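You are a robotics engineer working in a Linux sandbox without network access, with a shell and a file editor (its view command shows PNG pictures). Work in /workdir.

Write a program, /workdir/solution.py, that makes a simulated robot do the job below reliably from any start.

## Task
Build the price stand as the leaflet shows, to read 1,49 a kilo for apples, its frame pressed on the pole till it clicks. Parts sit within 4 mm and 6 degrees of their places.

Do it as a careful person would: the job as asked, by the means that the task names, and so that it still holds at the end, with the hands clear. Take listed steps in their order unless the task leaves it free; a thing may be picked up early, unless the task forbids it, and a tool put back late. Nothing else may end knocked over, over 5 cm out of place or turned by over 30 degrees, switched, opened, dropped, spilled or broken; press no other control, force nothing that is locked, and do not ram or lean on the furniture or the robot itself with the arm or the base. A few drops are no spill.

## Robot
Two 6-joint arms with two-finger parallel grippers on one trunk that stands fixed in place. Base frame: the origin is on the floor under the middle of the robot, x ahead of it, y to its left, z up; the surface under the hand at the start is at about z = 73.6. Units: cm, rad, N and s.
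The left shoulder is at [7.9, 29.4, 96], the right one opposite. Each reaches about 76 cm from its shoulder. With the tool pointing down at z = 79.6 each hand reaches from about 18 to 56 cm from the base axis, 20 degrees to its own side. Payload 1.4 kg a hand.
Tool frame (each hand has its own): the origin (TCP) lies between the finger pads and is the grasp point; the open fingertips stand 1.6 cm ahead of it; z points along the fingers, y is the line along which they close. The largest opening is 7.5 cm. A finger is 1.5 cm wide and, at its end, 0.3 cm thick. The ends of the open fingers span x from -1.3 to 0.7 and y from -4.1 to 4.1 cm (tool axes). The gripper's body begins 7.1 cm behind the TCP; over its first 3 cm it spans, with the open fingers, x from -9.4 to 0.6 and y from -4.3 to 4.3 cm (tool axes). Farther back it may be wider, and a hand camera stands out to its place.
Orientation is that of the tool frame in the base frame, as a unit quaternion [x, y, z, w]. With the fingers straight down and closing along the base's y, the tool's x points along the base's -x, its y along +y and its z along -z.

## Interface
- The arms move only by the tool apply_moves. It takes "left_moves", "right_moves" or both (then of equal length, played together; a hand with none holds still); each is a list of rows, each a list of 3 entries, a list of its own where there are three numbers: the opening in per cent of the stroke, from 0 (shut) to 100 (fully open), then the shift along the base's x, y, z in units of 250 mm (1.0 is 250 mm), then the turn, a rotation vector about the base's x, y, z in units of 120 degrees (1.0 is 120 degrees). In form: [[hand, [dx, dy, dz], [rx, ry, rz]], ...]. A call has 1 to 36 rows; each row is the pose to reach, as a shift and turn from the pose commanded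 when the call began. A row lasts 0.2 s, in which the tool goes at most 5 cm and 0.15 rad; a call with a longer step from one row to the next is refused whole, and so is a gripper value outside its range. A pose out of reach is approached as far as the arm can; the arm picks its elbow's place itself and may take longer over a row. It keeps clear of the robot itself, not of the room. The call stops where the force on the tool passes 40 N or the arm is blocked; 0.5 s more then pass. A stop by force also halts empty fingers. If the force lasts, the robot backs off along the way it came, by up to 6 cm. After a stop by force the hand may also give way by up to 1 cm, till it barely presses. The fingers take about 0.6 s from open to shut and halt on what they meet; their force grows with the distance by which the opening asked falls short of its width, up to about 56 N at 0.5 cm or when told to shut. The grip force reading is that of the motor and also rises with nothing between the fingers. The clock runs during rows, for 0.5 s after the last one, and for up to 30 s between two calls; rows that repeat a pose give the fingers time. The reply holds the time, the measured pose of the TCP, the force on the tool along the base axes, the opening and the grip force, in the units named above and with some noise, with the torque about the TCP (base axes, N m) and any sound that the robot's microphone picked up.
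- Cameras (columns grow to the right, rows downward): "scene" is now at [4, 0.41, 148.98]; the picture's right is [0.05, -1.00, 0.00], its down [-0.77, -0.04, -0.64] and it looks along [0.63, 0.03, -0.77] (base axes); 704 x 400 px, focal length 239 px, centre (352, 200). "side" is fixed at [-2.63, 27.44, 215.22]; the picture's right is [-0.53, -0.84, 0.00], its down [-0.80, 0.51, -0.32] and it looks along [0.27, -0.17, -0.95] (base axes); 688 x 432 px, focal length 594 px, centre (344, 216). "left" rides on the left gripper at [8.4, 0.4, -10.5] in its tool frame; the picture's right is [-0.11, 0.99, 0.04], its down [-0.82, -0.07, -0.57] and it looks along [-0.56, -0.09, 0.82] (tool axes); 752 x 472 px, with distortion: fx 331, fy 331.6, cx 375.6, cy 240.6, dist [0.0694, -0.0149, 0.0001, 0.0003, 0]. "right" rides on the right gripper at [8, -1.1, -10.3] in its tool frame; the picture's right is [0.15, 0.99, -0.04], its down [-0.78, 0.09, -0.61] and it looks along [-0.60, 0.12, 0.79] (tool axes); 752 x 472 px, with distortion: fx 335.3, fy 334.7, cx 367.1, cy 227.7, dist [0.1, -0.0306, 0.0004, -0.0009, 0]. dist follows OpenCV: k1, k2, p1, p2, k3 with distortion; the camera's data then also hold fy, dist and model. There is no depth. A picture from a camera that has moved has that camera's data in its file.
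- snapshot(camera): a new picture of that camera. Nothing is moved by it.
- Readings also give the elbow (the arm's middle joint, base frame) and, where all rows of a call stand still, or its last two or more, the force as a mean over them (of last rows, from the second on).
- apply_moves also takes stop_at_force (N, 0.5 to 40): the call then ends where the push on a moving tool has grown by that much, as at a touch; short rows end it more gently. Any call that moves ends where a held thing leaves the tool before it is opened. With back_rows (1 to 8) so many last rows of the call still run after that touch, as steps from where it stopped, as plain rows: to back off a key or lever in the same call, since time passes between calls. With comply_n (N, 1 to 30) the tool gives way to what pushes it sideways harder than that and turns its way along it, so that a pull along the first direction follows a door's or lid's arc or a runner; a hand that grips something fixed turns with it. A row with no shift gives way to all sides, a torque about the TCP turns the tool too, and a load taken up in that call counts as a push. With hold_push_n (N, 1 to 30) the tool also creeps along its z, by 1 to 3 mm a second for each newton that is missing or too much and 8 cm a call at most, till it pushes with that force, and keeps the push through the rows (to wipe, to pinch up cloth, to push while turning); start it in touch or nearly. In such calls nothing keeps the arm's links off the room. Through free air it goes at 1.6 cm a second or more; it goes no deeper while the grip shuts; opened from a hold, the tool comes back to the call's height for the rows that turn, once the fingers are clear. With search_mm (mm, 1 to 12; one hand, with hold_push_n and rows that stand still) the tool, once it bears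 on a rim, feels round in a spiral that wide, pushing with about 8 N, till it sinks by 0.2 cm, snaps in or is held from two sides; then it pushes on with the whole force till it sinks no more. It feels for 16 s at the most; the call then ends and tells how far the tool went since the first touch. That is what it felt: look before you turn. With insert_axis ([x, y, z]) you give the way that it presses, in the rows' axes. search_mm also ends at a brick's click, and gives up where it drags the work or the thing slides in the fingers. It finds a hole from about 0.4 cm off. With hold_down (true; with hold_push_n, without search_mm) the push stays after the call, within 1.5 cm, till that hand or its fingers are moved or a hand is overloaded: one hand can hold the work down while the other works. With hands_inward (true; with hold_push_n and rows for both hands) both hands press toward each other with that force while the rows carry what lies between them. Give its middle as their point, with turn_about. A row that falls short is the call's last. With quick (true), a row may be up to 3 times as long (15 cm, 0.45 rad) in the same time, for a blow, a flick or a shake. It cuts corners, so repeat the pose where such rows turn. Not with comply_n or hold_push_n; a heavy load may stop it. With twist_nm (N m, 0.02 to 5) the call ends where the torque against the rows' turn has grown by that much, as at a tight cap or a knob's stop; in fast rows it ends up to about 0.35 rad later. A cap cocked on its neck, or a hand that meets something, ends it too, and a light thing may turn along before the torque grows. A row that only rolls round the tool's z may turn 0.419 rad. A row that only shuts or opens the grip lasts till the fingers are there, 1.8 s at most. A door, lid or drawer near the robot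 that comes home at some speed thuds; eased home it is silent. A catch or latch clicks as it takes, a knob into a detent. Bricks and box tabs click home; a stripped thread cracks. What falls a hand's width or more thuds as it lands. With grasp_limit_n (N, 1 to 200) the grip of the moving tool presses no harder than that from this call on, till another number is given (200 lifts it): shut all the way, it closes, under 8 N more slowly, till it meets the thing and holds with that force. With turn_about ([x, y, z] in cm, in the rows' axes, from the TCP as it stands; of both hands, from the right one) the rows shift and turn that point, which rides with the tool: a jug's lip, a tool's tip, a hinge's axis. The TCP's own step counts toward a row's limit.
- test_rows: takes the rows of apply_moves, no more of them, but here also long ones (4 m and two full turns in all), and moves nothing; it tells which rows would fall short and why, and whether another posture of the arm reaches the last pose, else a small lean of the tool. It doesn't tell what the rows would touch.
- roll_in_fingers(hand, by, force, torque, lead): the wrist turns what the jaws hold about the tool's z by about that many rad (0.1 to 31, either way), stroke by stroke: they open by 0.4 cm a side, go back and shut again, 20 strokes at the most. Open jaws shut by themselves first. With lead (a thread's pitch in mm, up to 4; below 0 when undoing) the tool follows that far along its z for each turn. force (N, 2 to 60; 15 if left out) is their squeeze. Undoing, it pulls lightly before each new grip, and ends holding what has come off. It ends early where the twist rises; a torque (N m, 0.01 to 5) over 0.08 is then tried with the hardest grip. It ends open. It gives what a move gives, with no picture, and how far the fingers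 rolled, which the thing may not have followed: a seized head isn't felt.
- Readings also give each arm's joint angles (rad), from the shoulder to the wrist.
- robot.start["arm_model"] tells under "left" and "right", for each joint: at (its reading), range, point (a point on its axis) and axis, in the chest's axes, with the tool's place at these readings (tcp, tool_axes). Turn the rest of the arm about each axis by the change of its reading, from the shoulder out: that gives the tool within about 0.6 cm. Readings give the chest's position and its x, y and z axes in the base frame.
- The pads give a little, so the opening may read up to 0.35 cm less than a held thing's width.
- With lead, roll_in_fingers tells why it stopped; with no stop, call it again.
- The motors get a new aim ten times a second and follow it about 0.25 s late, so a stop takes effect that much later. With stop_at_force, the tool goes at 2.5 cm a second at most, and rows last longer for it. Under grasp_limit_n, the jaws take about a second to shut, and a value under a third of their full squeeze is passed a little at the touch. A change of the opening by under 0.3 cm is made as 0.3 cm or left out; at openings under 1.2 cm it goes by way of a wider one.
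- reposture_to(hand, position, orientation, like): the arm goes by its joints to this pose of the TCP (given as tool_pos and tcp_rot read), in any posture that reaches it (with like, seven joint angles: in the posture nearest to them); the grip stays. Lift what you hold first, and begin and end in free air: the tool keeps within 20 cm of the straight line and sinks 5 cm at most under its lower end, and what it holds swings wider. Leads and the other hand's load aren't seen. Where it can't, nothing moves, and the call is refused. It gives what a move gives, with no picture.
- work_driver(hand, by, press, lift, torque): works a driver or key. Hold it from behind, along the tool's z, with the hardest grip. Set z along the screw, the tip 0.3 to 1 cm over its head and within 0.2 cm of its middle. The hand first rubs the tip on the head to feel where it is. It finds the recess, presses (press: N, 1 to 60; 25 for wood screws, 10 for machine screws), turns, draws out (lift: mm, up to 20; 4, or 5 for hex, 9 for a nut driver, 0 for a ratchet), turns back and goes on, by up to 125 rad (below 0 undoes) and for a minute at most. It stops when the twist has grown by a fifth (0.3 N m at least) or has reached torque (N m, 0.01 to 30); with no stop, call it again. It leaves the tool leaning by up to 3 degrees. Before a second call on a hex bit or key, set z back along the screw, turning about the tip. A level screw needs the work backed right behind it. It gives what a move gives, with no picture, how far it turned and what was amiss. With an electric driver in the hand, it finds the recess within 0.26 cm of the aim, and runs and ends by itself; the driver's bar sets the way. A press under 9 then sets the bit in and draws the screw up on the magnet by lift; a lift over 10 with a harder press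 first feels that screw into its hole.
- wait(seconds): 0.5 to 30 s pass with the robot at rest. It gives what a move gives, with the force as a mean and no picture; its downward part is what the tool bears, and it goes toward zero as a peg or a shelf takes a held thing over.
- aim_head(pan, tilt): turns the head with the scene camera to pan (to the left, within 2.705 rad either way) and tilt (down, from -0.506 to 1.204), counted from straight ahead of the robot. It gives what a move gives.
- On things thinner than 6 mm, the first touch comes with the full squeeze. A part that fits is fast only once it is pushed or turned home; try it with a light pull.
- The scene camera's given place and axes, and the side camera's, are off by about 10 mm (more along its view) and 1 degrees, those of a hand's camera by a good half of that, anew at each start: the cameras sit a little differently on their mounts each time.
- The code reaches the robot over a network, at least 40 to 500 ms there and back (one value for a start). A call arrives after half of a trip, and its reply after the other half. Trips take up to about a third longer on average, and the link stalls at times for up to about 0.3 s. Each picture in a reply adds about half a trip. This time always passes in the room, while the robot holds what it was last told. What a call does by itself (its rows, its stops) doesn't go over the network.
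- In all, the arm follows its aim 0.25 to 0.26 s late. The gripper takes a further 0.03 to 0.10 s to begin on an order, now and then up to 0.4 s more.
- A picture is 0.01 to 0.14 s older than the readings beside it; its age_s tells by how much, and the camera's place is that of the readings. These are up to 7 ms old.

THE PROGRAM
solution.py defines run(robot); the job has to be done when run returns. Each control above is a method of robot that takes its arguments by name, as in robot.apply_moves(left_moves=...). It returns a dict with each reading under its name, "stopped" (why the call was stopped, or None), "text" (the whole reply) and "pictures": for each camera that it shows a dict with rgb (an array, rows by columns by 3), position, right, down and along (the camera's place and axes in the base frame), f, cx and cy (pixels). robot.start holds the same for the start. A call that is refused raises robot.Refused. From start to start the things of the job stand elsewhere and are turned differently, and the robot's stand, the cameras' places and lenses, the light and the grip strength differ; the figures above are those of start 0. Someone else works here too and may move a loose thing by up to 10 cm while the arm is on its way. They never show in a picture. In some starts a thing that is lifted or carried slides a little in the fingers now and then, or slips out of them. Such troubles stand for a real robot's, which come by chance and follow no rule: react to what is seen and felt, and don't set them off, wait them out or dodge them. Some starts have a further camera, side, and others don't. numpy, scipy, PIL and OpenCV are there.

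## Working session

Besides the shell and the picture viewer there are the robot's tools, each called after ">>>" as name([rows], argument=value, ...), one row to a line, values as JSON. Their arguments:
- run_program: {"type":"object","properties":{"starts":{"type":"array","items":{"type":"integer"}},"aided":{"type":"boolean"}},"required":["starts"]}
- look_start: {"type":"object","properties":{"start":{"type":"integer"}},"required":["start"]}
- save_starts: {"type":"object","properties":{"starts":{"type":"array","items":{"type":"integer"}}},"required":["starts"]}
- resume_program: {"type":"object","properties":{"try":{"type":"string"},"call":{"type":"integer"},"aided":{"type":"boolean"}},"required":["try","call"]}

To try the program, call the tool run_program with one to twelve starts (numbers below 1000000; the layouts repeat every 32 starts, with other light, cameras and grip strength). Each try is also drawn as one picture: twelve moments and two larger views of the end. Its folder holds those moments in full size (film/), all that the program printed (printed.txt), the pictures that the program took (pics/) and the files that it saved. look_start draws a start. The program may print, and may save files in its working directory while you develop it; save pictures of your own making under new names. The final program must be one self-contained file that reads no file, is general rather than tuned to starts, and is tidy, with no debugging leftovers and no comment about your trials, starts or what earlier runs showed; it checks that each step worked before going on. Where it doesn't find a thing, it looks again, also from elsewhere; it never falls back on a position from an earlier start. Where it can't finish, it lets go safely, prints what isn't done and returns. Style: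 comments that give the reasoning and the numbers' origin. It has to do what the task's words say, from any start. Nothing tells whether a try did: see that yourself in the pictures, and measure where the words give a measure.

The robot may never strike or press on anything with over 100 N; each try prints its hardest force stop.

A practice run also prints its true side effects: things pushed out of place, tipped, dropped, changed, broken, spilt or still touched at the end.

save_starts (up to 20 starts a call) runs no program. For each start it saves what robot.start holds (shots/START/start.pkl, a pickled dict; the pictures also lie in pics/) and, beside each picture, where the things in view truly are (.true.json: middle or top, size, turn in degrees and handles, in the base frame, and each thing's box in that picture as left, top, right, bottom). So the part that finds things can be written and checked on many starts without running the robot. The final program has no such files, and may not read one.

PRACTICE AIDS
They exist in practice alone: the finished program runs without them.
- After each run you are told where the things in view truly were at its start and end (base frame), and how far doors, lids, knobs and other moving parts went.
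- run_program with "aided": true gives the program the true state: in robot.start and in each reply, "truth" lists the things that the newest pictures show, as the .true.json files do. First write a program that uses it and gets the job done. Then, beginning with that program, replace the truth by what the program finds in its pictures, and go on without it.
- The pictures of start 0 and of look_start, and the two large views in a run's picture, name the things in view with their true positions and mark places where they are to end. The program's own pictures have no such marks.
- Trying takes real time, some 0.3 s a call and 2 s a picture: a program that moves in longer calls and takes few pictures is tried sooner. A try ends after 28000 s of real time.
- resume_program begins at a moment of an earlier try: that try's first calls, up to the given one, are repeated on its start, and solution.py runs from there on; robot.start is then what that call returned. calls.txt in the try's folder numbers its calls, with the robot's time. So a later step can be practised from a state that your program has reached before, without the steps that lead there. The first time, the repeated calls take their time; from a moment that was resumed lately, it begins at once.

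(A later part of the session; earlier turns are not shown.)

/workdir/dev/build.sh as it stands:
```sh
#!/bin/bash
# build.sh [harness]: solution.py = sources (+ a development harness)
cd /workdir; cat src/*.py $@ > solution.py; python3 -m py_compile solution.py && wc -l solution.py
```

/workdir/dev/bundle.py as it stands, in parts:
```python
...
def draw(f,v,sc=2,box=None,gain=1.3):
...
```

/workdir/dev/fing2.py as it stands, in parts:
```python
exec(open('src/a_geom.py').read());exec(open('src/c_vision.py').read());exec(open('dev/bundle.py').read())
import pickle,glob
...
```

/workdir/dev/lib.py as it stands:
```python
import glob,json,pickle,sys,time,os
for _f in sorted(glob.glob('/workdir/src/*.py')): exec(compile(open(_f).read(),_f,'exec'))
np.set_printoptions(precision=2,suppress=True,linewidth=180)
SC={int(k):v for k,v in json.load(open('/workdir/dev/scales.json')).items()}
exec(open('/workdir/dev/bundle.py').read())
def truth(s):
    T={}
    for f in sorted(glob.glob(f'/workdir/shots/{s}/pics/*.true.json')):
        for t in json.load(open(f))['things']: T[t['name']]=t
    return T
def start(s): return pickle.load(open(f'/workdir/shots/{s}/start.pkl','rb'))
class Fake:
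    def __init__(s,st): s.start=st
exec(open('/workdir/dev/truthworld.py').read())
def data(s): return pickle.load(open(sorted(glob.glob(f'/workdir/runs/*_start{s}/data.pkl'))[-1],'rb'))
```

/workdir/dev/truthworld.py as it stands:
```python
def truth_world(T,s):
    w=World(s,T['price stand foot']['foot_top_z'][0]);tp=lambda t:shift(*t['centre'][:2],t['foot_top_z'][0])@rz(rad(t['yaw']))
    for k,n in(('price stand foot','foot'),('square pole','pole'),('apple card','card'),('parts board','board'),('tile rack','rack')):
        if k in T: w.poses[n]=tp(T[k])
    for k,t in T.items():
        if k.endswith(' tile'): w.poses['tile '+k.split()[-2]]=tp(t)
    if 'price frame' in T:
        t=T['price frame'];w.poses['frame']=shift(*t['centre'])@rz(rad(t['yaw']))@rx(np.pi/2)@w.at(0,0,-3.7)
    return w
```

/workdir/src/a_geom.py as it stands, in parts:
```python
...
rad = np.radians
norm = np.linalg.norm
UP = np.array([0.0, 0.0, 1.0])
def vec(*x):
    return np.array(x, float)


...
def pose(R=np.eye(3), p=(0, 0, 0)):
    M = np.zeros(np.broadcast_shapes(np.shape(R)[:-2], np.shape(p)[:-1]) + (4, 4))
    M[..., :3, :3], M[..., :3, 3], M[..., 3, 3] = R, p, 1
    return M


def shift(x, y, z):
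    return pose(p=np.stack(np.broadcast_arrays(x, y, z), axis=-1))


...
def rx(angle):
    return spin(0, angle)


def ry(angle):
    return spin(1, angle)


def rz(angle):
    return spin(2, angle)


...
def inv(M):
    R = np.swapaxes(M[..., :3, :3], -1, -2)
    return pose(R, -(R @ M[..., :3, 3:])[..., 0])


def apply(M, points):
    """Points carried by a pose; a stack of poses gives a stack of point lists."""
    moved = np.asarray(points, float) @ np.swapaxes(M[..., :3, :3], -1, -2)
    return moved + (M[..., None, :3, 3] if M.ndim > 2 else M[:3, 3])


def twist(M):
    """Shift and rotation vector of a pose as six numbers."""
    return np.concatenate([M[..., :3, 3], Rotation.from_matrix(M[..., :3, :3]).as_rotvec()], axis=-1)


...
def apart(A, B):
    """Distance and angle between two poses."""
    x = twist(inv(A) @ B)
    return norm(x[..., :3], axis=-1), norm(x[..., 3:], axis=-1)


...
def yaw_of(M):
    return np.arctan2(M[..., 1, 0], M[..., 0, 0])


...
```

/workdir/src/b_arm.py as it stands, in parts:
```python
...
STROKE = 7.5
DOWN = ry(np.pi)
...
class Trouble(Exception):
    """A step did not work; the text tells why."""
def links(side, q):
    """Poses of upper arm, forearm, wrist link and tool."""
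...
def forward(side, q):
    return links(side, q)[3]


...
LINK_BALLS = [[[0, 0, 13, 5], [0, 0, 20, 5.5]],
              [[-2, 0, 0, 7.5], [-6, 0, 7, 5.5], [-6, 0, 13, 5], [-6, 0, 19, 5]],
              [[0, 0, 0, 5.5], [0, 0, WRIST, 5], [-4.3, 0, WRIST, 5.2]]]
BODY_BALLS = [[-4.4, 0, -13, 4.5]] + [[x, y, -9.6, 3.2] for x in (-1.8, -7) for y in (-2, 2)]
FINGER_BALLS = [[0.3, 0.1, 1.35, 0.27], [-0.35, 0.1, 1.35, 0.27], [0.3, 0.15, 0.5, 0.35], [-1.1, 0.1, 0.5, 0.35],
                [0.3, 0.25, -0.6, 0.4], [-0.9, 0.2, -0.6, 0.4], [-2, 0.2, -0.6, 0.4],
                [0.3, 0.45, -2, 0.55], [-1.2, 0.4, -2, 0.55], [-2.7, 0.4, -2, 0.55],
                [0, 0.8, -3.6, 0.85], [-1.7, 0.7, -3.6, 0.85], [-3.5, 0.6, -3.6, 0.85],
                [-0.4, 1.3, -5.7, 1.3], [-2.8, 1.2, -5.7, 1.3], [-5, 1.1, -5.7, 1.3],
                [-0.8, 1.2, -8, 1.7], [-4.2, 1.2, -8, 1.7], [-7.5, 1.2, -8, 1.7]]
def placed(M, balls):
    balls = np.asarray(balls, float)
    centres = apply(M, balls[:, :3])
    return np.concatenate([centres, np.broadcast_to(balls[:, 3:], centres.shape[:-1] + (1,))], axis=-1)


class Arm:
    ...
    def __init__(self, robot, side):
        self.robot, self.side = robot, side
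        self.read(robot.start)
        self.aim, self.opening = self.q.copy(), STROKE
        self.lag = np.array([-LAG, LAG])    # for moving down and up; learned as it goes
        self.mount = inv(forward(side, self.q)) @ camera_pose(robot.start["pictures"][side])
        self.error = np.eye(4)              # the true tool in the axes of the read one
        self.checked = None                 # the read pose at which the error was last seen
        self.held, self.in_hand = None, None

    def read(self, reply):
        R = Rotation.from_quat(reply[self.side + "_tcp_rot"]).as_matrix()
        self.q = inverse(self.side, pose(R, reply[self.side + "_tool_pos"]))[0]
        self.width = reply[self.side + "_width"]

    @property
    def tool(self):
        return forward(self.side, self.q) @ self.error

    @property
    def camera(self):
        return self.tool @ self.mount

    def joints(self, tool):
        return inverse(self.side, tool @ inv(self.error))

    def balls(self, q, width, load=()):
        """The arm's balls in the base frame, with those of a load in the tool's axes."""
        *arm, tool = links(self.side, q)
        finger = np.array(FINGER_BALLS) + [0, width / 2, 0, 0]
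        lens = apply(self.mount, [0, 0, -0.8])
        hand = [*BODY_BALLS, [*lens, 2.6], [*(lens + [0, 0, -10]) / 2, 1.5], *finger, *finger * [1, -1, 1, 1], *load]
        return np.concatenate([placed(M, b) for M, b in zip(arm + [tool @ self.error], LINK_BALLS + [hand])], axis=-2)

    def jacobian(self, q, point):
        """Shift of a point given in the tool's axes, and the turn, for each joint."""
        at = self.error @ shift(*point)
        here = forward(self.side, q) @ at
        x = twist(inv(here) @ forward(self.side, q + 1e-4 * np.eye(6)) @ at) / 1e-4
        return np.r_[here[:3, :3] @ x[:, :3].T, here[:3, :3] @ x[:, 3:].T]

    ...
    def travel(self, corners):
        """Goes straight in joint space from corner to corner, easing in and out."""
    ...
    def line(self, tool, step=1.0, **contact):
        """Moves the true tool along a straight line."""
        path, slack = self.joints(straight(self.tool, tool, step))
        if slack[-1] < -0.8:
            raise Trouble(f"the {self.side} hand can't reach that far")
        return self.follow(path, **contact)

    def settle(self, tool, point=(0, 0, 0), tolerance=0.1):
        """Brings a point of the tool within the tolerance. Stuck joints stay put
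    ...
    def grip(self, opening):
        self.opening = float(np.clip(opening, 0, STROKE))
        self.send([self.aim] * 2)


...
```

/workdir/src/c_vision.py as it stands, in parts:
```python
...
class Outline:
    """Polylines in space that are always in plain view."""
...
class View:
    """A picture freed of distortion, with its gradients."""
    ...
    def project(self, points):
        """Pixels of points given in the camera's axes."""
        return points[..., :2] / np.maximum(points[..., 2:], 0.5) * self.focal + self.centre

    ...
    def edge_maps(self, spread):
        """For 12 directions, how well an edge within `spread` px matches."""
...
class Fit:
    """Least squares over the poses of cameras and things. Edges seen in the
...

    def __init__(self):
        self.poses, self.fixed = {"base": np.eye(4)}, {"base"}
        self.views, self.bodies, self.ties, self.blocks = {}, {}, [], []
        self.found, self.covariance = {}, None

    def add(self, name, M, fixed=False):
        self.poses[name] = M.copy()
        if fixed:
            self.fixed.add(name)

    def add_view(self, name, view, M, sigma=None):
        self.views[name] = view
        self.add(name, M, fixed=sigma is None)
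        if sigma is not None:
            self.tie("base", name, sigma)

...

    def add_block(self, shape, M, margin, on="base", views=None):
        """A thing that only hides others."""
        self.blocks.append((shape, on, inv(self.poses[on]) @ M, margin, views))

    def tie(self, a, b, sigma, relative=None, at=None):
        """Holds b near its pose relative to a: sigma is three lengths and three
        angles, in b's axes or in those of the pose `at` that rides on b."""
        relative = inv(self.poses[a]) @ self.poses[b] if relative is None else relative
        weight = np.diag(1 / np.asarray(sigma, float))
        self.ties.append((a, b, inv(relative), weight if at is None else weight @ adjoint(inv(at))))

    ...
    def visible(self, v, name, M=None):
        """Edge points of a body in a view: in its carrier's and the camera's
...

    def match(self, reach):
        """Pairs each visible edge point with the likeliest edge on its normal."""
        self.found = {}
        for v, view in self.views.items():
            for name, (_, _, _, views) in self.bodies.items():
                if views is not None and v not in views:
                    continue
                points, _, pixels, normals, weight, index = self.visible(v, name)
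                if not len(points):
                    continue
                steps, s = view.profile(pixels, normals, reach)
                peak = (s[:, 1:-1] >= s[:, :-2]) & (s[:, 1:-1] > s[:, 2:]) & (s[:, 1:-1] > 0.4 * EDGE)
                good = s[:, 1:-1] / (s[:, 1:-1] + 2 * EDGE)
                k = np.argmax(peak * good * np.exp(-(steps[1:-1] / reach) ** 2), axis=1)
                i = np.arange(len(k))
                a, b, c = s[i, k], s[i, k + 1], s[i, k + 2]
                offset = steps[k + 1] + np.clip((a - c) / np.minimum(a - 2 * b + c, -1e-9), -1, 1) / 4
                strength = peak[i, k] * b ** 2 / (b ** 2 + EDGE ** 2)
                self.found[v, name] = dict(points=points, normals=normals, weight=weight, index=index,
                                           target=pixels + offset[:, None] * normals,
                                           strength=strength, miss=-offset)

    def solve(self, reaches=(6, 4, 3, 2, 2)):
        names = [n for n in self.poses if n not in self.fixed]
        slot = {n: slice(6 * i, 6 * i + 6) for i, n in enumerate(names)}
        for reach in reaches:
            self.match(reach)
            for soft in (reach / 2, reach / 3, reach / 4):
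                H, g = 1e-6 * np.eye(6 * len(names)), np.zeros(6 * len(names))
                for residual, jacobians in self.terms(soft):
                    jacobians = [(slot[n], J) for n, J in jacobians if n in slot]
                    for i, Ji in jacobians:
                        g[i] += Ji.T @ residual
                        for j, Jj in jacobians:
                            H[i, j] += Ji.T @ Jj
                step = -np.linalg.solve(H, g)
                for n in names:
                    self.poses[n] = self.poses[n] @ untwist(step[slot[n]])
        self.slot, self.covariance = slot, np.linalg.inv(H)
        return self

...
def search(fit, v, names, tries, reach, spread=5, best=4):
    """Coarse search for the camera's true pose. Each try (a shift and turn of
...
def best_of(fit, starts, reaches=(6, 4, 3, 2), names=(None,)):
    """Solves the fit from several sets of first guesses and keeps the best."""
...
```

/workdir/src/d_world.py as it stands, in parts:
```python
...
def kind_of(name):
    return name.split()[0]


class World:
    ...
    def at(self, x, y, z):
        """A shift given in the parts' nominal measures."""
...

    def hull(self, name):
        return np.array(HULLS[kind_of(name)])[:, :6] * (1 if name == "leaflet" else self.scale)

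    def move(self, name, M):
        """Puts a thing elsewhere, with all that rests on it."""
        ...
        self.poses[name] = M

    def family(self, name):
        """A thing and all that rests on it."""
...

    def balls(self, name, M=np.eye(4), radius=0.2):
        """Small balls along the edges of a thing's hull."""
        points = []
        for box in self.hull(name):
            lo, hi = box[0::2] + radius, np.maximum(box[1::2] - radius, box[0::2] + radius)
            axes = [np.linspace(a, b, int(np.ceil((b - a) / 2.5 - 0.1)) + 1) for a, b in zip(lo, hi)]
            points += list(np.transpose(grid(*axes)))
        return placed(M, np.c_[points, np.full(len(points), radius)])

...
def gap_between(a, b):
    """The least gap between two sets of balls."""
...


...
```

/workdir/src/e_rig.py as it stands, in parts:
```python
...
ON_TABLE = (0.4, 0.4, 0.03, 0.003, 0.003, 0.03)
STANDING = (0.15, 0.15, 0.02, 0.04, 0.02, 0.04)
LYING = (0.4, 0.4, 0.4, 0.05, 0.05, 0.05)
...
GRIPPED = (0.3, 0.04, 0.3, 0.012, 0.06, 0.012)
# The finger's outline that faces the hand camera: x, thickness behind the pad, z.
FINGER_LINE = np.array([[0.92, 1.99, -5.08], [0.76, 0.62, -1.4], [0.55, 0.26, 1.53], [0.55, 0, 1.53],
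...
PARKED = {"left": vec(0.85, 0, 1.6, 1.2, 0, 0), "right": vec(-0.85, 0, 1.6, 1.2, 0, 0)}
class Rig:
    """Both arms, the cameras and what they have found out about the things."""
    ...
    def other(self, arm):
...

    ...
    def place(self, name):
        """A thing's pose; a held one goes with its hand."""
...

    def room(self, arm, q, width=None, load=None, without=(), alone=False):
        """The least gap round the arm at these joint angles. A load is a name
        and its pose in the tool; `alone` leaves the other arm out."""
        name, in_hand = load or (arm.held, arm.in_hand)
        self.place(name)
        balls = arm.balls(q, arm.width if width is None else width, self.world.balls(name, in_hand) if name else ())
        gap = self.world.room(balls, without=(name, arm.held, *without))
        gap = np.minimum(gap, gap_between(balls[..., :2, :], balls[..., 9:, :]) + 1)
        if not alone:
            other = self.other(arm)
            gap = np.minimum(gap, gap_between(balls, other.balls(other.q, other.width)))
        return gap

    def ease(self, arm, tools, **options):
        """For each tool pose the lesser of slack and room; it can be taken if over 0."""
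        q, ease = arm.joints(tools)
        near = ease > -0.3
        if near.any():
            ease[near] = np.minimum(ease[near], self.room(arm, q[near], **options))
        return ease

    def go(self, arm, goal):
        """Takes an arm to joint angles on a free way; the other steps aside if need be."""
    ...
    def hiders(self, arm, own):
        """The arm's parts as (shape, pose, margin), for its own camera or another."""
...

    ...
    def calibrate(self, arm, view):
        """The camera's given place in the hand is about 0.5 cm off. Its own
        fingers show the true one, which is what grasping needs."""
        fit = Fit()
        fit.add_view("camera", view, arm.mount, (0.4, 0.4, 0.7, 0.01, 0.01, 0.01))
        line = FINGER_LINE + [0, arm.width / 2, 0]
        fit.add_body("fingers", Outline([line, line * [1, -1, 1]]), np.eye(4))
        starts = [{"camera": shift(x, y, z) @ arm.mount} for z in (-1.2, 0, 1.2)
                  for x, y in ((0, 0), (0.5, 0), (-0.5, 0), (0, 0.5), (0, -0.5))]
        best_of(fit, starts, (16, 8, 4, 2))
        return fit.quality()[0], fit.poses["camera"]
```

View /workdir/pics/m.png

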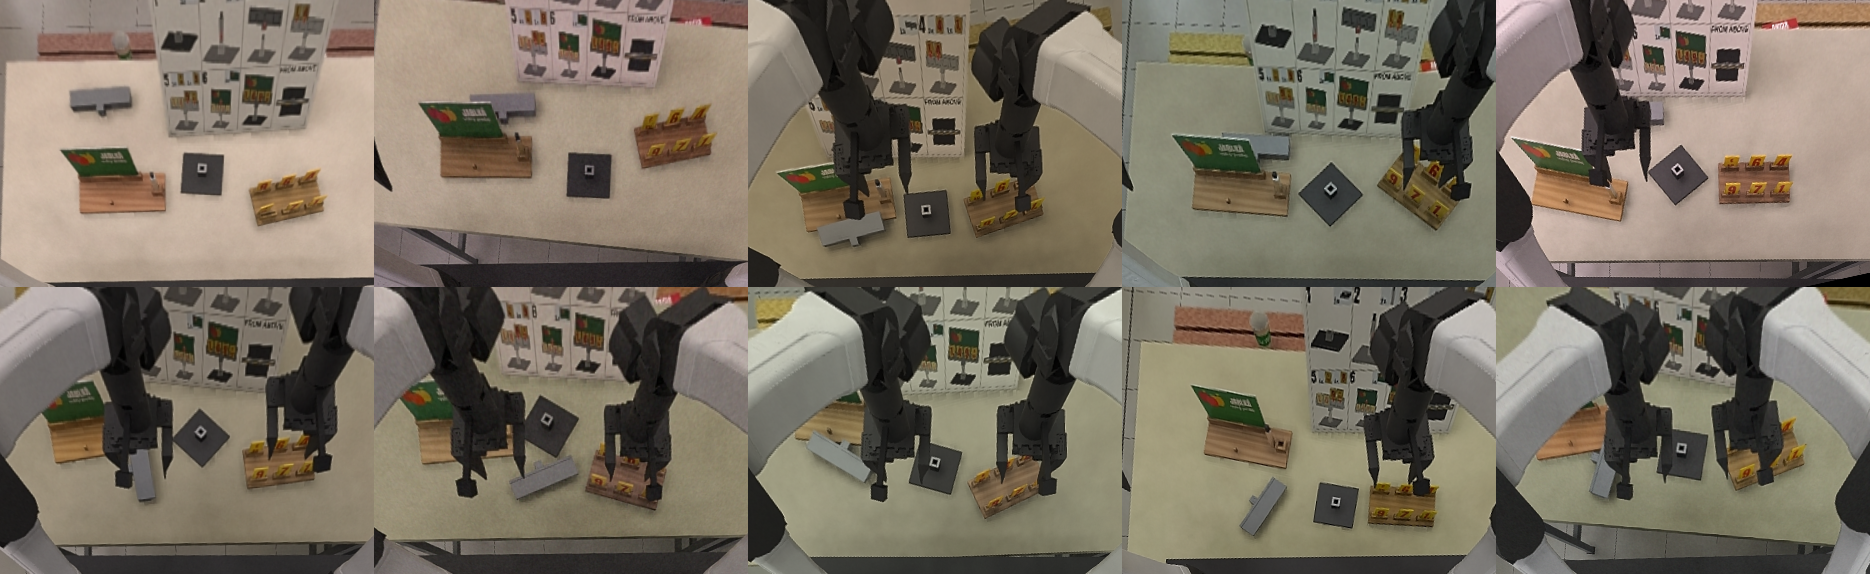

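```bash
cd /workdir && python3 - <<'EOF'
import re
def sub(f,a,b,n=1):
    s=open(f).read();assert s.count(a)>=1,(f,a);open(f,'w').write(s.replace(a,b) if n==0 else s.replace(a,b,n))
v='src/c_vision.py'
s=open(v).read()
i=s.index('    def __init__(self):\n        self.poses, self.fixed');j=s.index('    def add_block(')
s=s[:i]+'''    def __init__(self):
        self.poses = {"base": np.eye(4)}
        self.views, self.bodies, self.ties, self.blocks = {}, {}, [], []
        self.found = {}

    def add_view(self, name, view, M):
        self.views[name], self.poses[name] = view, M

    def add_body(self, name, shape, M, on=None, views=None):
        """A thing to look for. With `on` it rides rigidly on that other pose."""
        self.bodies[name] = (shape, on or name, inv(self.poses[on]) @ M if on else np.eye(4), views)
        if not on:
            self.poses[name] = M

'''+s[j:]
s=s.replace('names = [n for n in self.poses if n not in self.fixed]','names = [n for n in self.poses if n != "base"]')
s=s.replace('''        self.slot, self.covariance = slot, np.linalg.inv(H)
''','')
s=s.replace('''    def match(self, reach):''','''    def rate(self, name, poses, spread=3):
        """How well a body's edges match at each of many poses that show it from
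        much the same side as its present one."""
        shape, _, offset, views = self.bodies[name]
        hits, total = np.zeros(len(poses)), 8
        for v in views or self.views:
            view = self.views[v]
            points, _, _, _, weight, index = self.visible(v, name)
            every = len(points) // 120 + 1
            points, weight, index = apply(inv(offset), points[::every]), weight[::every], index[::every]
            seen = inv(self.poses[v]) @ poses
            pixels = view.project(apply(seen, points))
            step = view.project(apply(seen, points + 0.05 * shape.tangents[index])) - pixels
            k = np.round(np.arctan2(step[..., 0], -step[..., 1]) * 12 / np.pi).astype(int) % 12
            x, y = np.moveaxis(np.clip(pixels + 0.5, 0, [view.width - 1, view.height - 1]).astype(int), -1, 0)
            hits, total = hits + view.edge_maps(spread)[k, y, x] @ weight, total + weight.sum()
        return hits / total

    def match(self, reach):''')
open(v,'w').write(s)
a='src/b_arm.py'
sub(a,'''        *arm, tool = links(self.side, q)
        finger = np.array(FINGER_BALLS) + [0, width / 2, 0, 0]
        lens = apply(self.mount, [0, 0, -0.8])
        hand = [*BODY_BALLS, [*lens, 2.6], [*(lens + [0, 0, -10]) / 2, 1.5], *finger, *finger * [1, -1, 1, 1], *load]
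        return np.concatenate([placed(M, b) for M, b in zip(arm + [tool @ self.error], LINK_BALLS + [hand])], axis=-2)
''','''        *arm, tool = links(self.side, q)
        tool, lens = tool @ self.error, apply(self.mount, [0, 0, -0.8])
        parts = [*zip(arm, LINK_BALLS), (tool, [*BODY_BALLS, [*lens, 2.6], [*(lens + [0, 0, -10]) / 2, 1.5], *load])]
        parts += [(tool @ shift(0, s * width / 2, 0), np.array(FINGER_BALLS) * [1, s, 1, 1]) for s in (1, -1)]
        return np.concatenate([placed(M, balls) for M, balls in parts], axis=-2)
''')
sub(a,'''        self.held, self.in_hand = None, None
''','''        self.held, self.in_hand = None, None    # a part's name, and its pose in the tool's axes
        self.grasp = None                   # the tool's planned pose in that part's axes
''')
sub(a,'''    def joints(self, tool):''','''    @property
    def doubt(self):
        """How much of the readings' error may be new since it was last seen."""
        if self.checked is None:
            return 1.0
        distance, angle = apart(self.checked, forward(self.side, self.q))
        return min(0.1 + distance / 25 + angle / 0.8, 1.0)

    def squared(self):
        """The held part's pose in the tool, put flat between the pads."""
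        off = inv(self.in_hand @ self.grasp)
        return inv(self.grasp @ shift(off[0, 3], 0, off[2, 3]) @ ry(np.arctan2(off[0, 2], off[2, 2])))

    def joints(self, tool):''')
e='src/e_rig.py'
sub(e,'''        fit.add_view("camera", view, arm.mount, (0.4, 0.4, 0.7, 0.01, 0.01, 0.01))
''','''        fit.add_view("camera", view, arm.mount)
        fit.tie("base", "camera", (0.4, 0.4, 0.7, 0.01, 0.01, 0.01))
''')
sub(e,'''Outline([line, line * [1, -1, 1]]), np.eye(4))''','''Outline([line, line * [1, -1, 1]]), np.eye(4), on="base")''')
sub(e,'''    def room(self, arm, q, width=None, load=None, without=(), alone=False):
        """The least gap round the arm at these joint angles. A load is a name
        and its pose in the tool; `alone` leaves the other arm out."""
        name, in_hand = load or (arm.held, arm.in_hand)
        self.place(name)
        balls = arm.balls(q, arm.width if width is None else width, self.world.balls(name, in_hand) if name else ())
        gap = self.world.room(balls, without=(name, arm.held, *without))
''','''    def room(self, arm, q, width=None, without=(), alone=False):
        """The least gap round the arm at these joint angles, with what it holds
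        or else with an empty hand of that width. `alone` leaves the other arm out."""
        self.place(None)
        if width is None:
            load = self.world.balls(arm.held, arm.in_hand) if arm.held else ()
            balls, without = arm.balls(q, max(arm.width, arm.opening), load), (arm.held, *without)
        else:
            balls = arm.balls(q, width)
        gap = self.world.room(balls, without)
''')
sub(e,'''    def ease(self, arm, tools, **options):
        """For each tool pose the lesser of slack and room; it can be taken if over 0."""
        q, ease = arm.joints(tools)
        near = ease > -0.3
        if near.any():
            ease[near] = np.minimum(ease[near], self.room(arm, q[near], **options))
        return ease
''','''    def strain(self, arm, tools, widths, without=(), alone=True):
        """The cost of each tool pose: it grows as slack and room run out."""
        q, slack = arm.joints(tools)
        cost, near = np.full(slack.shape, np.inf), slack > 0
        if near.any():
            room = self.room(arm, q[near], np.broadcast_to(widths, slack.shape)[near], without, alone)
            cost[near] = np.where(room > 0.1, 2 / (0.5 + slack[near]) + 0.4 / np.maximum(room, 0.1), np.inf)
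        return cost
''')
open(e,'a').write('''
    def scene(self, names, views):
        """A fit of both hands' cameras and the named things, tied as they rest."""
        world, fit = self.world, Fit()
        self.place(None)
        fit.views = views
        for arm in self.arms:
            fit.poses[arm.side] = arm.camera
            fit.tie("base", arm.side, arm.doubt * READING, at=inv(arm.mount))
            for own, seen_by in ((True, [arm.side]), (False, [self.other(arm).side, "scene"])):
                for shape, M, margin in self.hiders(arm, own):
                    fit.add_block(shape, M, margin, arm.side, seen_by)
        for name, M in world.poses.items():
            if name in names:
                fit.add_body(name, world.shape(name), M)
            else:
                fit.add_block(world.shape(name), M, 0.3)
        for name in names:
            parent, sigma, seat = world.rests[name]
            arm = next((arm for arm in self.arms if arm.side == parent), None)
            if arm:
                fit.tie(parent, name, GRIPPED, inv(arm.mount) @ arm.squared(), at=inv(arm.in_hand))
            elif parent in names:
                fit.tie(parent, name, sigma, seat)
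            else:
                fit.tie("base", name, sigma, world.level(world.poses[name]) if sigma is ON_TABLE else None)
        return fit

    def look(self, arms, names, focus=()):
        """Fits new pictures from these hands and learns from them where the
        tools and the named things are. Those in focus may have slid a little;
        they have to be found. Returns how well each thing matched."""
        fit = self.scene(names, {arm.side: self.view(arm.side) for arm in arms})
        for arm in arms:
            marks = [n for n in names if n != arm.held]
            if arm.doubt > 0.3 and marks:
                tries = [rz(a) @ shift(0, 0, z) for a in np.linspace(-0.07, 0.07, 7) for z in (-1, 0, 1)]
                starts = [{arm.side: M} for M in search(fit, arm.side, marks, tries, 50)]
                for start in starts if arm.held in names else ():
                    start[arm.held] = start[arm.side] @ inv(arm.mount) @ arm.in_hand
                views, fit.views = fit.views, {arm.side: fit.views[arm.side]}
                best_of(fit, starts, (7, 4, 3), marks)
                fit.views = views
        fit.solve((5, 3, 2))
        for name in focus:
            best_of(fit, [{}] + [{name: M} for M in self.alternatives(fit, name)], (3, 2), [name])
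        self.last = fit
        quality = {name: fit.quality(name)[0] for name in names}
        missing = [name for name in focus if quality[name] < FOUND]
        if missing:
            raise Trouble(f"the {' and the '.join(missing)} can't be seen where expected")
        for arm in self.arms:
            arm.error = inv(forward(arm.side, arm.q)) @ fit.poses[arm.side] @ inv(arm.mount)
            if arm in arms and names != [arm.held]:
                arm.checked = forward(arm.side, arm.q)
            if arm.held in names:
                arm.in_hand = inv(arm.tool) @ fit.poses[arm.held]
        for name in sorted(names, key=lambda n: -len(self.world.family(n))):
            self.world.move(name, fit.poses[name])
        return quality

    def alternatives(self, fit, name, count=3):
        """Other likely poses of a thing within the play of its rest. Thin parts
        have pairs of close edges, between which a local fit can slip."""
        _, _, _, weight = next(tie for tie in fit.ties if tie[1] == name)
        steps = self.rng.normal(size=(1500, 6)) * self.rng.uniform(0.3, 2.5, (1500, 1)) @ np.linalg.inv(weight).T
        poses = fit.poses[name] @ pose(Rotation.from_rotvec(steps[:, 3:]).as_matrix(), steps[:, :3])
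        corners = self.world.balls(name)[:, :3]
        chosen = [fit.poses[name]]
        for M in poses[np.argsort(-fit.rate(name, poses))[:60]]:
            if len(chosen) <= count and norm(apply(np.array(chosen), corners) - apply(M, corners), axis=2).max(1).min() > 0.3:
                chosen.append(M)
        return chosen[1:]
''')
sub(e,'''# The finger's outline''','''# What the readings may be off by, at the tool; measured against the cameras.
READING = vec(0.6, 0.6, 0.6, 0.04, 0.04, 0.04)
FOUND = 0.33    # share of matching edge points; clutter gives about 0.2
# The finger's outline''')
sub('src/d_world.py','''    def hull(self, name):''','''    def level(self, M):
        """The nearest pose that stands flat on the table."""
        return shift(*M[:2, 3], self.table) @ rz(yaw_of(M))

    def hull(self, name):''')
EOF
cat > src/g_hands.py <<'EOF'


# ------------------------------------------------------------------ grasping

class Grasps:
    """All the ways to hold a kind of part, as arrays: the tool's pose in the
    part's axes, a lean that the part is given first, the width between the pads,
    the opening to come with, and a cost."""

    def __init__(self, world, kind):
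        rows = []

        def add(points, axes, pitches, width, cost, depth=0.0, leans=(0,), spare=2.6):
            for point, roll, pitch, lean in itertools.product(points, (0, np.pi), rad(pitches), rad(leans)):
                tool = world.at(*point) @ axes @ rz(roll) @ ry(pitch) @ shift(0, 0, -depth)
                opening = min(width * world.scale + spare + 2 * point[2] * abs(lean), STROKE)
                rows.append((tool, rx(lean), width * world.scale, opening,
                             cost + pitch ** 2 + 20 * abs(lean) + (0.1 * abs(point[0]) if kind == "card" else 0)))

        across = rz(np.pi / 2) @ DOWN
        if kind == "foot":
            for axes in (DOWN, across):
                add([(0, 0, 2.3)], axes, range(-50, 51, 10), 2.594, 0, depth=0.6)
        if kind == "pole":
            for axes in (DOWN, across):
                add([(0, 0, 5.8)], axes, range(-90, 91, 15), 1.4, 0)
        if kind == "frame":
            # By its faces over the socket, to mount it; across its height or by
            # the socket, to lift it off its front.
            add([(0, -0.07, 5.3)], DOWN, range(-20, 21, 10), 2.02, 0)
            for y, cost in ((1.0, 1), (1.4, 2)):
                add([(x, y, 4.7) for x in (-7, -5.5, 5.5, 7)], rx(np.pi / 2), range(-50, 51, 10), 5.4, cost, spare=1.7)
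            add([(0, 0.1, 0.9)], rx(np.pi / 2) @ rz(np.pi / 2), range(-60, 61, 10), 2.18, 4, depth=1.1)
        if kind == "tile":
            add([(0, 0, 5.0)], DOWN, range(-40, 41, 10), 0.4, 0, depth=0.6, leans=(-6, 0, 6))
            add([(0, 0, 5.0)], across, range(-50, 51, 10), 4.0, 4, depth=0.8, spare=1.8)
        if kind == "card":
            add([(x, 0, 11) for x in (-7.5, -4, 0, 4, 7.5)], DOWN, range(-90, 91, 15), 0.4, 0,
                leans=(-12, -8, -4, 0, 4, 8, 12))
        self.tool, self.lean, self.width, self.opening, self.cost = map(np.array, zip(*rows))


EOF
cat > dev/feas.py <<'EOF'
exec(open('dev/lib.py').read())
for s in map(int,sys.argv[1:]):
    st=start(s);g=Rig(Fake(st));T=truth(s);w=g.world=truth_world(T,SC[s])
    for a in g.arms: a.q=PARKED[a.side]
    out=f'{s:2d}'
    for n in('foot','pole','frame','tile one','tile four','tile nine','tile kilo','card'):
        if n not in w.poses: continue
        G=Grasps(w,kind_of(n));M=w.poses[n];r=[]
        for a in g.arms:
            t=M@G.lean@G.tool
            c=G.cost+np.max([g.strain(a,t,G.opening),g.strain(a,shift(0,0,3.5)@t,G.opening),g.strain(a,t@shift(0,0,-5),G.opening)],axis=0)
            r.append(f'{c.min():4.1f}')
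        out+=f' {n.split()[-1]} '+'/'.join(r)
        if n in('foot','pole'): del w.poses[n]
    print(out)
EOF
time python3 dev/feas.py $(seq 0 31)
```

```text
 0 foot  1.1/ 1.6 pole  0.5/ 2.0 frame  1.8/ inf one  inf/ 0.5 four  inf/ 0.6 nine  1.0/ 0.5 kilo  1.4/ 0.7 card  0.6/ 7.5
 1 foot  1.2/ 1.2 pole  0.8/ 1.3 frame  1.8/ 2.4 one  inf/ 0.5 four  inf/ 0.6 nine  inf/ 0.7 kilo  inf/ 0.5 card  0.9/ 4.7
 2 foot  1.1/ 1.1 pole  0.6/ 1.7 frame  1.8/ inf one  inf/ 0.6 four  inf/ 1.0 nine  1.1/ 0.5 kilo  1.2/ 0.6 card  0.6/ 3.9
 3 foot  1.5/ 1.6 pole  0.7/ 3.0 frame  1.8/ inf one  inf/ 0.6 four  inf/ 0.7 nine  1.1/ 0.5 kilo  1.4/ 0.7 card  1.9/ inf
 4 foot  1.7/ 1.7 pole  0.8/ inf frame  1.8/ 2.5 one  inf/ 0.5 four  inf/ 0.6 nine  1.1/ 0.5 kilo  1.6/ 0.6 card  2.8/ inf
 5 foot  1.1/ 1.0 pole  1.1/ 1.3 frame  1.9/ 2.5 one  6.3/ 0.5 four  inf/ 0.6 nine  1.8/ 0.6 kilo  5.8/ 0.8 card  1.2/ 4.9
 6 foot  1.3/ 3.2 pole  0.8/ inf frame  1.9/ 2.2 one  3.4/ 0.5 four  6.2/ 0.5 nine  0.8/ 0.6 kilo  1.3/ 0.7 card  3.7/ inf
 7 foot  2.0/ 1.9 pole  0.6/ 1.5 frame  2.3/ 2.1 one  inf/ 0.6 four  inf/ 1.3 nine  inf/ 0.6 kilo  inf/ 1.3 card  1.0/ 3.3
 8 foot  1.8/ 1.8 pole  0.5/ 1.3 frame  1.8/ 6.2 one  5.8/ 0.5 four  inf/ 0.6 nine  5.4/ 0.6 kilo  6.3/ 0.7 card  0.8/ 2.9
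 9 foot  1.2/ 1.0 pole  0.7/ 1.2 frame  1.8/ inf one  inf/ 0.5 four  inf/ 0.6 nine  1.2/ 0.5 kilo  1.4/ 0.5 card  0.7/ 3.5
10 foot  1.5/ 2.1 pole  0.6/ 2.0 frame  1.9/ 2.3 one  inf/ 0.5 four  inf/ 0.7 nine  1.0/ 0.6 kilo  1.3/ 0.7 card  0.9/ 9.8
11 foot  1.6/ 1.7 pole  0.6/ 1.4 frame  7.2/ inf one  inf/ 0.5 four  inf/ 0.6 nine  1.4/ 0.6 kilo  1.1/ 0.5 card  0.6/ 3.4
12 foot  1.3/ 1.2 pole  0.7/ 2.1 frame  inf/ inf one  inf/ 0.7 four  inf/ 3.2 nine  inf/ 0.6 kilo  inf/ 3.2 card  2.3/ 9.3
13 foot  1.6/ 1.4 pole  0.6/ 1.8 frame  1.8/ inf one  inf/ 0.5 four  inf/ 0.6 nine  1.3/ 0.5 kilo  inf/ 0.7 card  0.7/ 7.0
14 foot  0.9/ 1.3 pole  0.5/ 1.8 frame  3.1/ 3.8 one  inf/ 0.5 four  inf/ 0.5 nine  0.7/ 0.5 kilo  0.8/ 0.6 card  0.6/ 4.9
15 foot  1.0/ 1.4 pole  0.6/ 1.8 frame  1.8/ inf one  5.8/ 0.8 four  inf/ 0.6 nine  1.9/ 0.6 kilo  6.8/ 0.5 card  1.0/ 3.5
16 foot  1.0/ 1.1 pole  0.5/ 1.4 frame  5.2/ inf one  6.9/ 0.5 four  inf/ 0.6 nine  5.6/ 0.6 kilo  inf/ 0.8 card  0.7/ 3.4
17 foot  1.1/ 1.5 pole  0.8/ inf frame  1.8/ 3.9 one  inf/ 0.5 four  inf/ 0.6 nine  0.8/ 0.5 kilo  0.8/ 0.6 card  5.4/ inf
18 foot  0.8/ 1.2 pole  0.5/ inf frame  1.8/ 2.7 one  5.7/ 0.5 four  inf/ 0.6 nine  1.0/ 0.7 kilo  5.6/ 0.9 card  0.6/ inf
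19 foot  2.2/ 2.0 pole  inf/ inf frame  2.4/ 2.5 one  6.2/ 0.5 four  inf/ 0.6 nine  5.4/ 0.6 kilo  6.4/ 0.8 card  0.7/ inf
20 foot  1.1/ 1.5 pole  0.6/ inf frame  1.8/ inf one  inf/ 0.5 four  inf/ 0.8 nine  1.1/ 0.6 kilo  2.3/ 0.8 card  1.3/ inf
21 foot  1.3/ 1.0 pole  1.2/ 1.5 frame  1.8/ 3.7 one  inf/ 0.5 four  inf/ 0.6 nine  inf/ 0.8 kilo  inf/ 1.0 card  inf/ 5.9
22 foot  0.8/ 1.1 pole  0.5/ inf frame  1.8/ inf one  5.8/ 0.5 four  inf/ 0.6 nine  2.2/ 0.7 kilo  5.7/ 0.9 card  0.6/ inf
23 foot  1.1/ 1.3 pole  0.6/ inf frame  1.8/ 2.4 one  2.3/ 0.9 four  5.8/ 1.3 nine  0.8/ 3.5 kilo  4.4/ 6.7 card  0.6/ inf
24 foot  1.3/ 1.6 pole  0.5/ 1.8 frame  6.0/ inf one  inf/ 0.5 four  inf/ 0.6 nine  1.0/ 0.6 kilo  1.5/ 0.9 card  0.7/ 5.4
25 foot  1.1/ 1.6 pole  0.7/ 4.2 frame  2.0/ inf one  inf/ 0.5 four  inf/ 0.5 nine  1.0/ 0.5 kilo  1.2/ 0.6 card  2.0/ inf
26 foot  1.3/ 1.2 pole  0.8/ 1.9 frame  2.4/ inf one  inf/ 0.5 four  inf/ 0.5 nine  0.9/ 0.5 kilo  1.1/ 0.5 card  3.2/ 4.5
27 foot  1.8/ 2.5 pole  0.7/ 2.8 frame  1.8/ inf one  inf/ 0.6 four  inf/ 0.8 nine  1.4/ 0.6 kilo  inf/ 0.8 card  0.8/ inf
28 foot  1.2/ 1.6 pole  0.6/ 1.3 frame  1.8/ inf one  inf/ 0.6 four  inf/ 0.8 nine  1.2/ 0.5 kilo  1.2/ 0.6 card  0.7/ 2.9
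29 foot  1.5/ 1.0 pole  0.7/ 1.2 frame  1.8/ 2.3 one  inf/ 0.6 four  inf/ 0.7 nine  inf/ 0.5 kilo  1.8/ 0.5 card  0.7/ 3.8
30 foot  1.1/ 1.6 pole  0.9/ inf frame  1.8/ inf one  inf/ 0.6 four  inf/ 0.7 nine  1.0/ 0.5 kilo  1.2/ 0.7 card  5.3/ inf
31 foot  2.0/ 1.5 pole  0.9/ inf frame  1.8/ 2.1 one  inf/ 0.6 four  inf/ 0.9 nine  inf/ 0.6 kilo  inf/ 0.9 card  0.8/ inf
real	0m6.184s
user	0m6.310s
sys	0m0.056s
```

```bash
cd /workdir && cat > dev/ed.py <<'EOF'
def sub(f,a,b,n=1):
    s=open('/workdir/src/'+f).read();assert a in s,(f,a);open('/workdir/src/'+f,'w').write(s.replace(a,b) if n==0 else s.replace(a,b,n))
def cut(f,a,b,new):
    "replace from the start of a up to (not including) b"
    s=open('/workdir/src/'+f).read();i=s.index(a);j=s.index(b,i+1) if b else len(s);open('/workdir/src/'+f,'w').write(s[:i]+new+s[j:])
def app(f,t): open('/workdir/src/'+f,'a').write(t)
EOF
python3 - <<'EOF'
exec(open('/workdir/dev/ed.py').read())
cut('b_arm.py','    def balls(self, q, width, load=()):','    def jacobian','''    def hand(self, tool, width, load=()):
        """The hand's balls at a tool pose, with those of a load in the tool's axes."""
        lens = apply(self.mount, [0, 0, -0.8])
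        parts = [placed(tool, [*BODY_BALLS, [*lens, 2.6], [*(lens + [0, 0, -10]) / 2, 1.5], *load])]
        parts += [placed(tool @ shift(0, s * width / 2, 0), np.array(FINGER_BALLS) * [1, s, 1, 1]) for s in (1, -1)]
        return np.concatenate(parts, axis=-2)

    def balls(self, q, width, load=()):
        """Nine balls for the links, seven for the hand's body, then the rest."""
        *arm, tool = links(self.side, q)
        parts = [placed(M, balls) for M, balls in zip(arm, LINK_BALLS)]
        return np.concatenate(parts + [self.hand(tool @ self.error, width, load)], axis=-2)

''')
sub('e_rig.py','''        if (route is None or self.room(arm, goal) < min(1.5, self.room(arm, goal, alone=True))) \\
                and np.abs(other.q - PARKED[other.side]).max() > 0.2:
''','''        if not other.held and (route is None or self.room(arm, goal) < min(3, self.room(arm, goal, alone=True))):
''')
sub('d_world.py','''    def balls(self, name''','''    def company(self, name):
        """All that rests, directly or not, on the same thing as this one."""
        parent = self.rests[name][0]
        return self.company(parent) if parent in self.poses else self.family(name)

    def balls(self, name''')
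app('g_hands.py','''# How far a part is lifted to get clear, and how far above its seat it may be let go.
LIFT = {"foot": 1.5, "pole": 3.5, "frame": 3, "tile": 3, "card": 3.5}
DROP = {"foot": 0, "pole": 0, "frame": 0, "tile": 2, "card": 0}
BACK = shift(0, 0, -6)      # the tool before a grasp: its fingertips are 3 cm or more from the part
HANDOVER = 4                # cost of changing hands


class Hands(Rig):
    """Picking parts up and passing them from hand to hand."""

    def holder(self, name):
        return next((arm for arm in self.arms if arm.held == name), None)

    def pick_costs(self, arm, name, grasps):
        tools = self.place(name) @ grasps.lean @ grasps.tool
        ways = [tools, tools @ BACK] + [shift(0, 0, LIFT[kind_of(name)]) @ tools] * (not self.holder(name))
        strains = [self.strain(arm, way, grasps.opening, alone=not self.holder(name)) for way in ways]
        return grasps.cost + np.max(strains, axis=0)

    def put_costs(self, arm, name, tools, widths, goals):
        """The cost of putting a part down with each grasp, for each goal."""
        before, costs = self.place(name), []
        saved, arm.held, self.other(arm).held = (arm.held, self.other(arm).held), None, None
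        for goal in goals:
            self.world.move(name, goal @ self.world.at(0, 0, DROP[kind_of(name)]))
            low = self.world.poses[name] @ tools
            costs.append(np.maximum(self.strain(arm, low, widths + 1), self.strain(arm, shift(0, 0, 5) @ low, widths + 1)))
        arm.held, self.other(arm).held = saved
        self.world.move(name, before)
        return np.array(costs)

    def meeting(self, giver, name, grasp, grasps, costs):
        """Joint angles at which the giver can hold a part out, in the air between
        the arms, so that the other hand gets it by a grasp of low cost."""
        taker = self.other(giver)
        gap = gap_between(giver.hand(grasp, 6), taker.hand(grasps.tool, grasps.opening))
        costs = np.where((gap > 0.7) & (grasps.lean[:, 1, 2] == 0), costs + grasps.cost + 1 / np.maximum(gap, 0.7), np.inf)
        good = np.argsort(costs)[:min(20, np.isfinite(costs).sum())]
        parts = pose(Rotation.from_quat(self.rng.normal(size=(4000, 4))).as_matrix(),
                     self.rng.uniform((28, -10, 96), (44, 10, 108), (4000, 3)))
        q, slack = giver.joints(parts @ grasp)
        parts, q, slack = parts[slack > 3], q[slack > 3], slack[slack > 3]
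        tools = parts[:, None] @ grasps.tool[good]
        theirs, spare = taker.joints(tools)
        spare = np.minimum(np.minimum(spare, taker.joints(tools @ BACK)[1]), slack[:, None])
        cost = np.where(spare > 3, costs[good] + 6 / np.maximum(spare, 3) + 0.15 * norm(q - giver.q, axis=1)[:, None], np.inf)
        for i, j in zip(*np.unravel_index(np.argsort(cost, axis=None)[:min(300, np.isfinite(cost).sum())], cost.shape)):
            a, b = giver.balls(q[i], 6, self.world.balls(name, inv(grasp))), taker.balls(theirs[i, j], STROKE)
            if gap_between(a[:16], b[:16]) > 3 and self.world.room(np.r_[a, b], without=[name]) > 3:
                return q[i]
        return None

    def fetch(self, name, goals):
        """Gets a part into a hand that can put it at one of the goals."""
        grasps = Grasps(self.world, kind_of(name))
        puts = {arm: self.put_costs(arm, name, grasps.tool, grasps.width, goals).min(0) for arm in self.arms}

        def choose():
            giver, options = self.holder(name), []
            for arm in self.arms:
                if arm is not giver:
                    picks = self.pick_costs(arm, name, grasps)
                    picks += 0.2 * norm(arm.joints(self.place(name) @ grasps.tool @ BACK)[0] - arm.q, axis=1)
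                    options += [(cost, arm, i, True) for i, cost in enumerate(picks + puts[arm])]
                    if not giver:
                        options += [(cost, arm, i, False) for i, cost in enumerate(picks + HANDOVER + puts[self.other(arm)].min())]
            for cost, arm, i, direct in sorted(options, key=lambda option: option[0])[:40]:
                if np.isfinite(cost) and (direct or self.meeting(arm, name, grasps.tool[i], grasps, puts[self.other(arm)]) is not None):
                    return arm, i
            raise Trouble(f"no hand can reach the {name}")

        arm = self.holder(name) or self.take(name, grasps, choose)
        if np.isinf(self.put_costs(arm, name, inv(arm.in_hand)[None], vec(arm.width), goals).min()):
            q = self.meeting(arm, name, inv(arm.in_hand), grasps, puts[self.other(arm)])
            if q is None:
                raise Trouble(f"the {name} can't change hands")
            self.go(arm, q)
            self.look([arm], [name], [name])
            arm = self.take(name, grasps, choose)
        return arm

    def take(self, name, grasps, choose):
        """Grasps a part by sight and gets it clear of what held it. The grasp is
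        chosen anew after the first look, which shows what the arm can truly reach."""
        marks, giver = self.world.company(name), self.holder(name)
        for _ in range(4):
            arm, i = choose()
            grasp = grasps.lean[i] @ grasps.tool[i]
            arm.opening = grasps.opening[i]
            distance, angle = apart(arm.tool, self.place(name) @ grasp @ BACK)
            if distance < 3 and angle < 0.25 and arm.doubt < 0.15:
                break
            self.go(arm, arm.joints(self.place(name) @ grasp @ BACK)[0])
            self.look([arm], marks, [name])
        arm.line(self.place(name) @ grasp @ shift(0, 0, -3.5))
        self.look([arm], marks, [name])
        arm.settle(self.place(name) @ grasp @ shift(0, 0, -3.5), tolerance=0.2)
        arm.line(self.place(name) @ grasp, 0.7)
        self.look([arm], marks, [name])
        arm.settle(self.place(name) @ grasp, tolerance=0.12)
        part = self.place(name) @ grasps.lean[i]
        arm.grip(0)
        if not max(grasps.width[i] - 0.55, 0.03) < arm.width < grasps.width[i] + 0.35:
            arm.grip(grasps.opening[i])
            raise Trouble(f"the fingers didn't close on the {name} as they should")
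        arm.held, arm.grasp, arm.in_hand = name, grasps.tool[i], inv(arm.tool) @ part
        arm.in_hand = arm.squared()
        self.world.rests[name] = (arm.side, GRIPPED, None)
        if giver:
            self.release(giver, 2.5)
        else:
            up = part[:3, 2] if part[2, 2] > 0.9 else UP
            arm.line(shift(*LIFT[kind_of(name)] * up) @ arm.tool, 0.6)
        self.look([arm], [name] + [n for n in marks if n != name], [name])
        return arm

    def release(self, arm, by):
        """Opens the fingers by so much and draws the hand back."""
        arm.held = None
        arm.grip(arm.width + by)
        arm.line(arm.tool @ shift(0, 0, -5), 0.8)
''')
open('/workdir/src/h_job.py','w').write('''

# ------------------------------------------------------------------- the job
''')
EOF
cat > dev/harness.py <<'EOF'
import pickle,os,time,glob,traceback
np.set_printoptions(precision=2,suppress=True,linewidth=200)
exec(open('/workdir/dev/bundle.py').read())
exec(open('/workdir/dev/truthworld.py').read())
class Proxy:
    def __init__(s,r,n=0): s.r=r;s.n=n;s.start=r.start;s.Refused=r.Refused;s.truth={t['name']:t for t in r.start.get('truth',[])};s.verbose=False
    def __getattr__(s,k):
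        f=getattr(s.r,k)
        def call(**kw):
            s.n+=1;rep=f(**kw);s.rep=rep
            for t in rep.get('truth') or []: s.truth[t['name']]=t
            t=rep.get('text','')
            if rep.get('stopped') or 'sound' in t.lower() or 'click' in t.lower() or 'thud' in t.lower():
                print(f'   [{s.n}] {k}: stopped={rep.get("stopped")}',[l for l in t.split('\n') if not any(l.startswith(x) for x in('left_','right_','chest','head pan','t:'))])
            return rep
        return call
def deg(x): return np.r_[x[:3],np.degrees(x[3:])]
_look=Rig.look
def look(self,arms,names,focus=(),**kw):
    before={n:self.place(n) for n in names};e0={a.side:a.tool for a in arms};d=[round(float(a.doubt),2) for a in arms];t=time.time();self.last=None
    try: r=_look(self,arms,names,focus,**kw)
    finally:
        f=self.last
        if f is not None:
            print(f' look[{self.robot.n}] {"+".join(a.side[0] for a in arms)} doubt{d} {time.time()-t:.1f}s',' '.join(f'{n.split()[-1]}:'+'/'.join(f'{f.quality(n,v)[0]:.2f}' for v in f.views) for n in names),
              *[f'd{a.side[0]}{deg(twist(inv(e0[a.side])@a.tool))}' for a in arms],*[f'd_{n}{deg(twist(inv(before[n])@self.place(n)))}' for n in focus])
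            for v in f.views: cv2.imwrite(f'k{self.robot.n:03d}{v[0]}.jpg',draw(f,v,2,True)[...,::-1],[1,88])
    return r
Rig.look=look
def save(g,tag):
    r=g.robot;last=getattr(g,'last',None);g.robot=g.left.robot=g.right.robot=g.last=None
    pickle.dump((r.n,g.__dict__,),open(f'state_{tag}.pkl','wb'));g.robot=g.left.robot=g.right.robot=r
    print(f'== checkpoint {tag} at call {r.n}')
class Unp(pickle.Unpickler):
    def find_class(s,m,n): return globals()[n] if n in globals() and isinstance(globals()[n],type) and not m.startswith(('numpy','builtins')) else super().find_class(m,n)
def load(cls,robot,path):
    n,d=Unp(open(path,'rb')).load();g=cls.__new__(cls);g.__dict__=d
    g.robot=g.left.robot=g.right.robot=Proxy(robot,n)
    for k,(p,s,seat) in g.world.rests.items():
        if s==ON_TABLE: g.world.rests[k]=(p,ON_TABLE,seat)
    return g
def aided_world(g):
    robot=g.robot
    for a in g.arms:
        ql,a.mount=g.calibrate(a,View(robot.start['pictures'][a.side]));print('calibrated',a.side,round(ql,2))
        a.travel([PARKED[a.side]])
    robot.aim_head(pan=.1,tilt=.95);robot.snapshot(camera='scene');T=robot.truth
    w=g.world=truth_world(T,T['parts board']['size'][0]/27)
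    if 'leaflet' in T:
        t=T['leaflet'];w.poses['leaflet']=shift(*t['centre'][:2],w.table)@rz(rad(t['yaw']))@shift(0,-8,0)
    for n in w.poses:
        w.rests[n]=('table',ON_TABLE,None) if n in('foot','board','rack','leaflet') else ('table',LYING,None) if n=='frame' else ('rack' if 'tile' in n else 'board',STANDING,None)
EOF
cat > dev/x_1.py <<'EOF'
def run(robot):
    g=Hands(Proxy(robot));aided_world(g);w=g.world
    print('scale',w.scale)
    goals=shift(32,-2,w.table)@rz(rad(-45)+np.arange(4)*np.pi/2)
    arm=g.fetch('foot',goals);print(arm.side,arm.width,deg(twist(inv(arm.in_hand@arm.grasp))))
    goal=goals[np.argmin(g.put_costs(arm,'foot',inv(arm.in_hand)[None],vec(arm.width),goals))]
    g.go(arm,arm.joints(shift(0,0,3)@goal@inv(arm.in_hand))[0])
    g.look([arm],['foot','rack','board'],['foot'])
    arm.line(shift(0,0,-.4)@goal@inv(arm.in_hand),.5)
    w.rests['foot']=('table',ON_TABLE,None);g.place('foot');g.release(arm,3);w.poses['foot']=w.level(w.poses['foot'])
    g.look([arm],['foot'],['foot'])
    goals=w.poses['foot']@w.at(0,0,.8)@rz(np.arange(4)*np.pi/2)
    arm=g.fetch('pole',goals);print(arm.side,arm.width,deg(twist(inv(arm.in_hand@arm.grasp))))
    save(g,'pole')
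EOF
dev/build.sh dev/harness.py dev/x_1.py
```

```text
1312 solution.py
```

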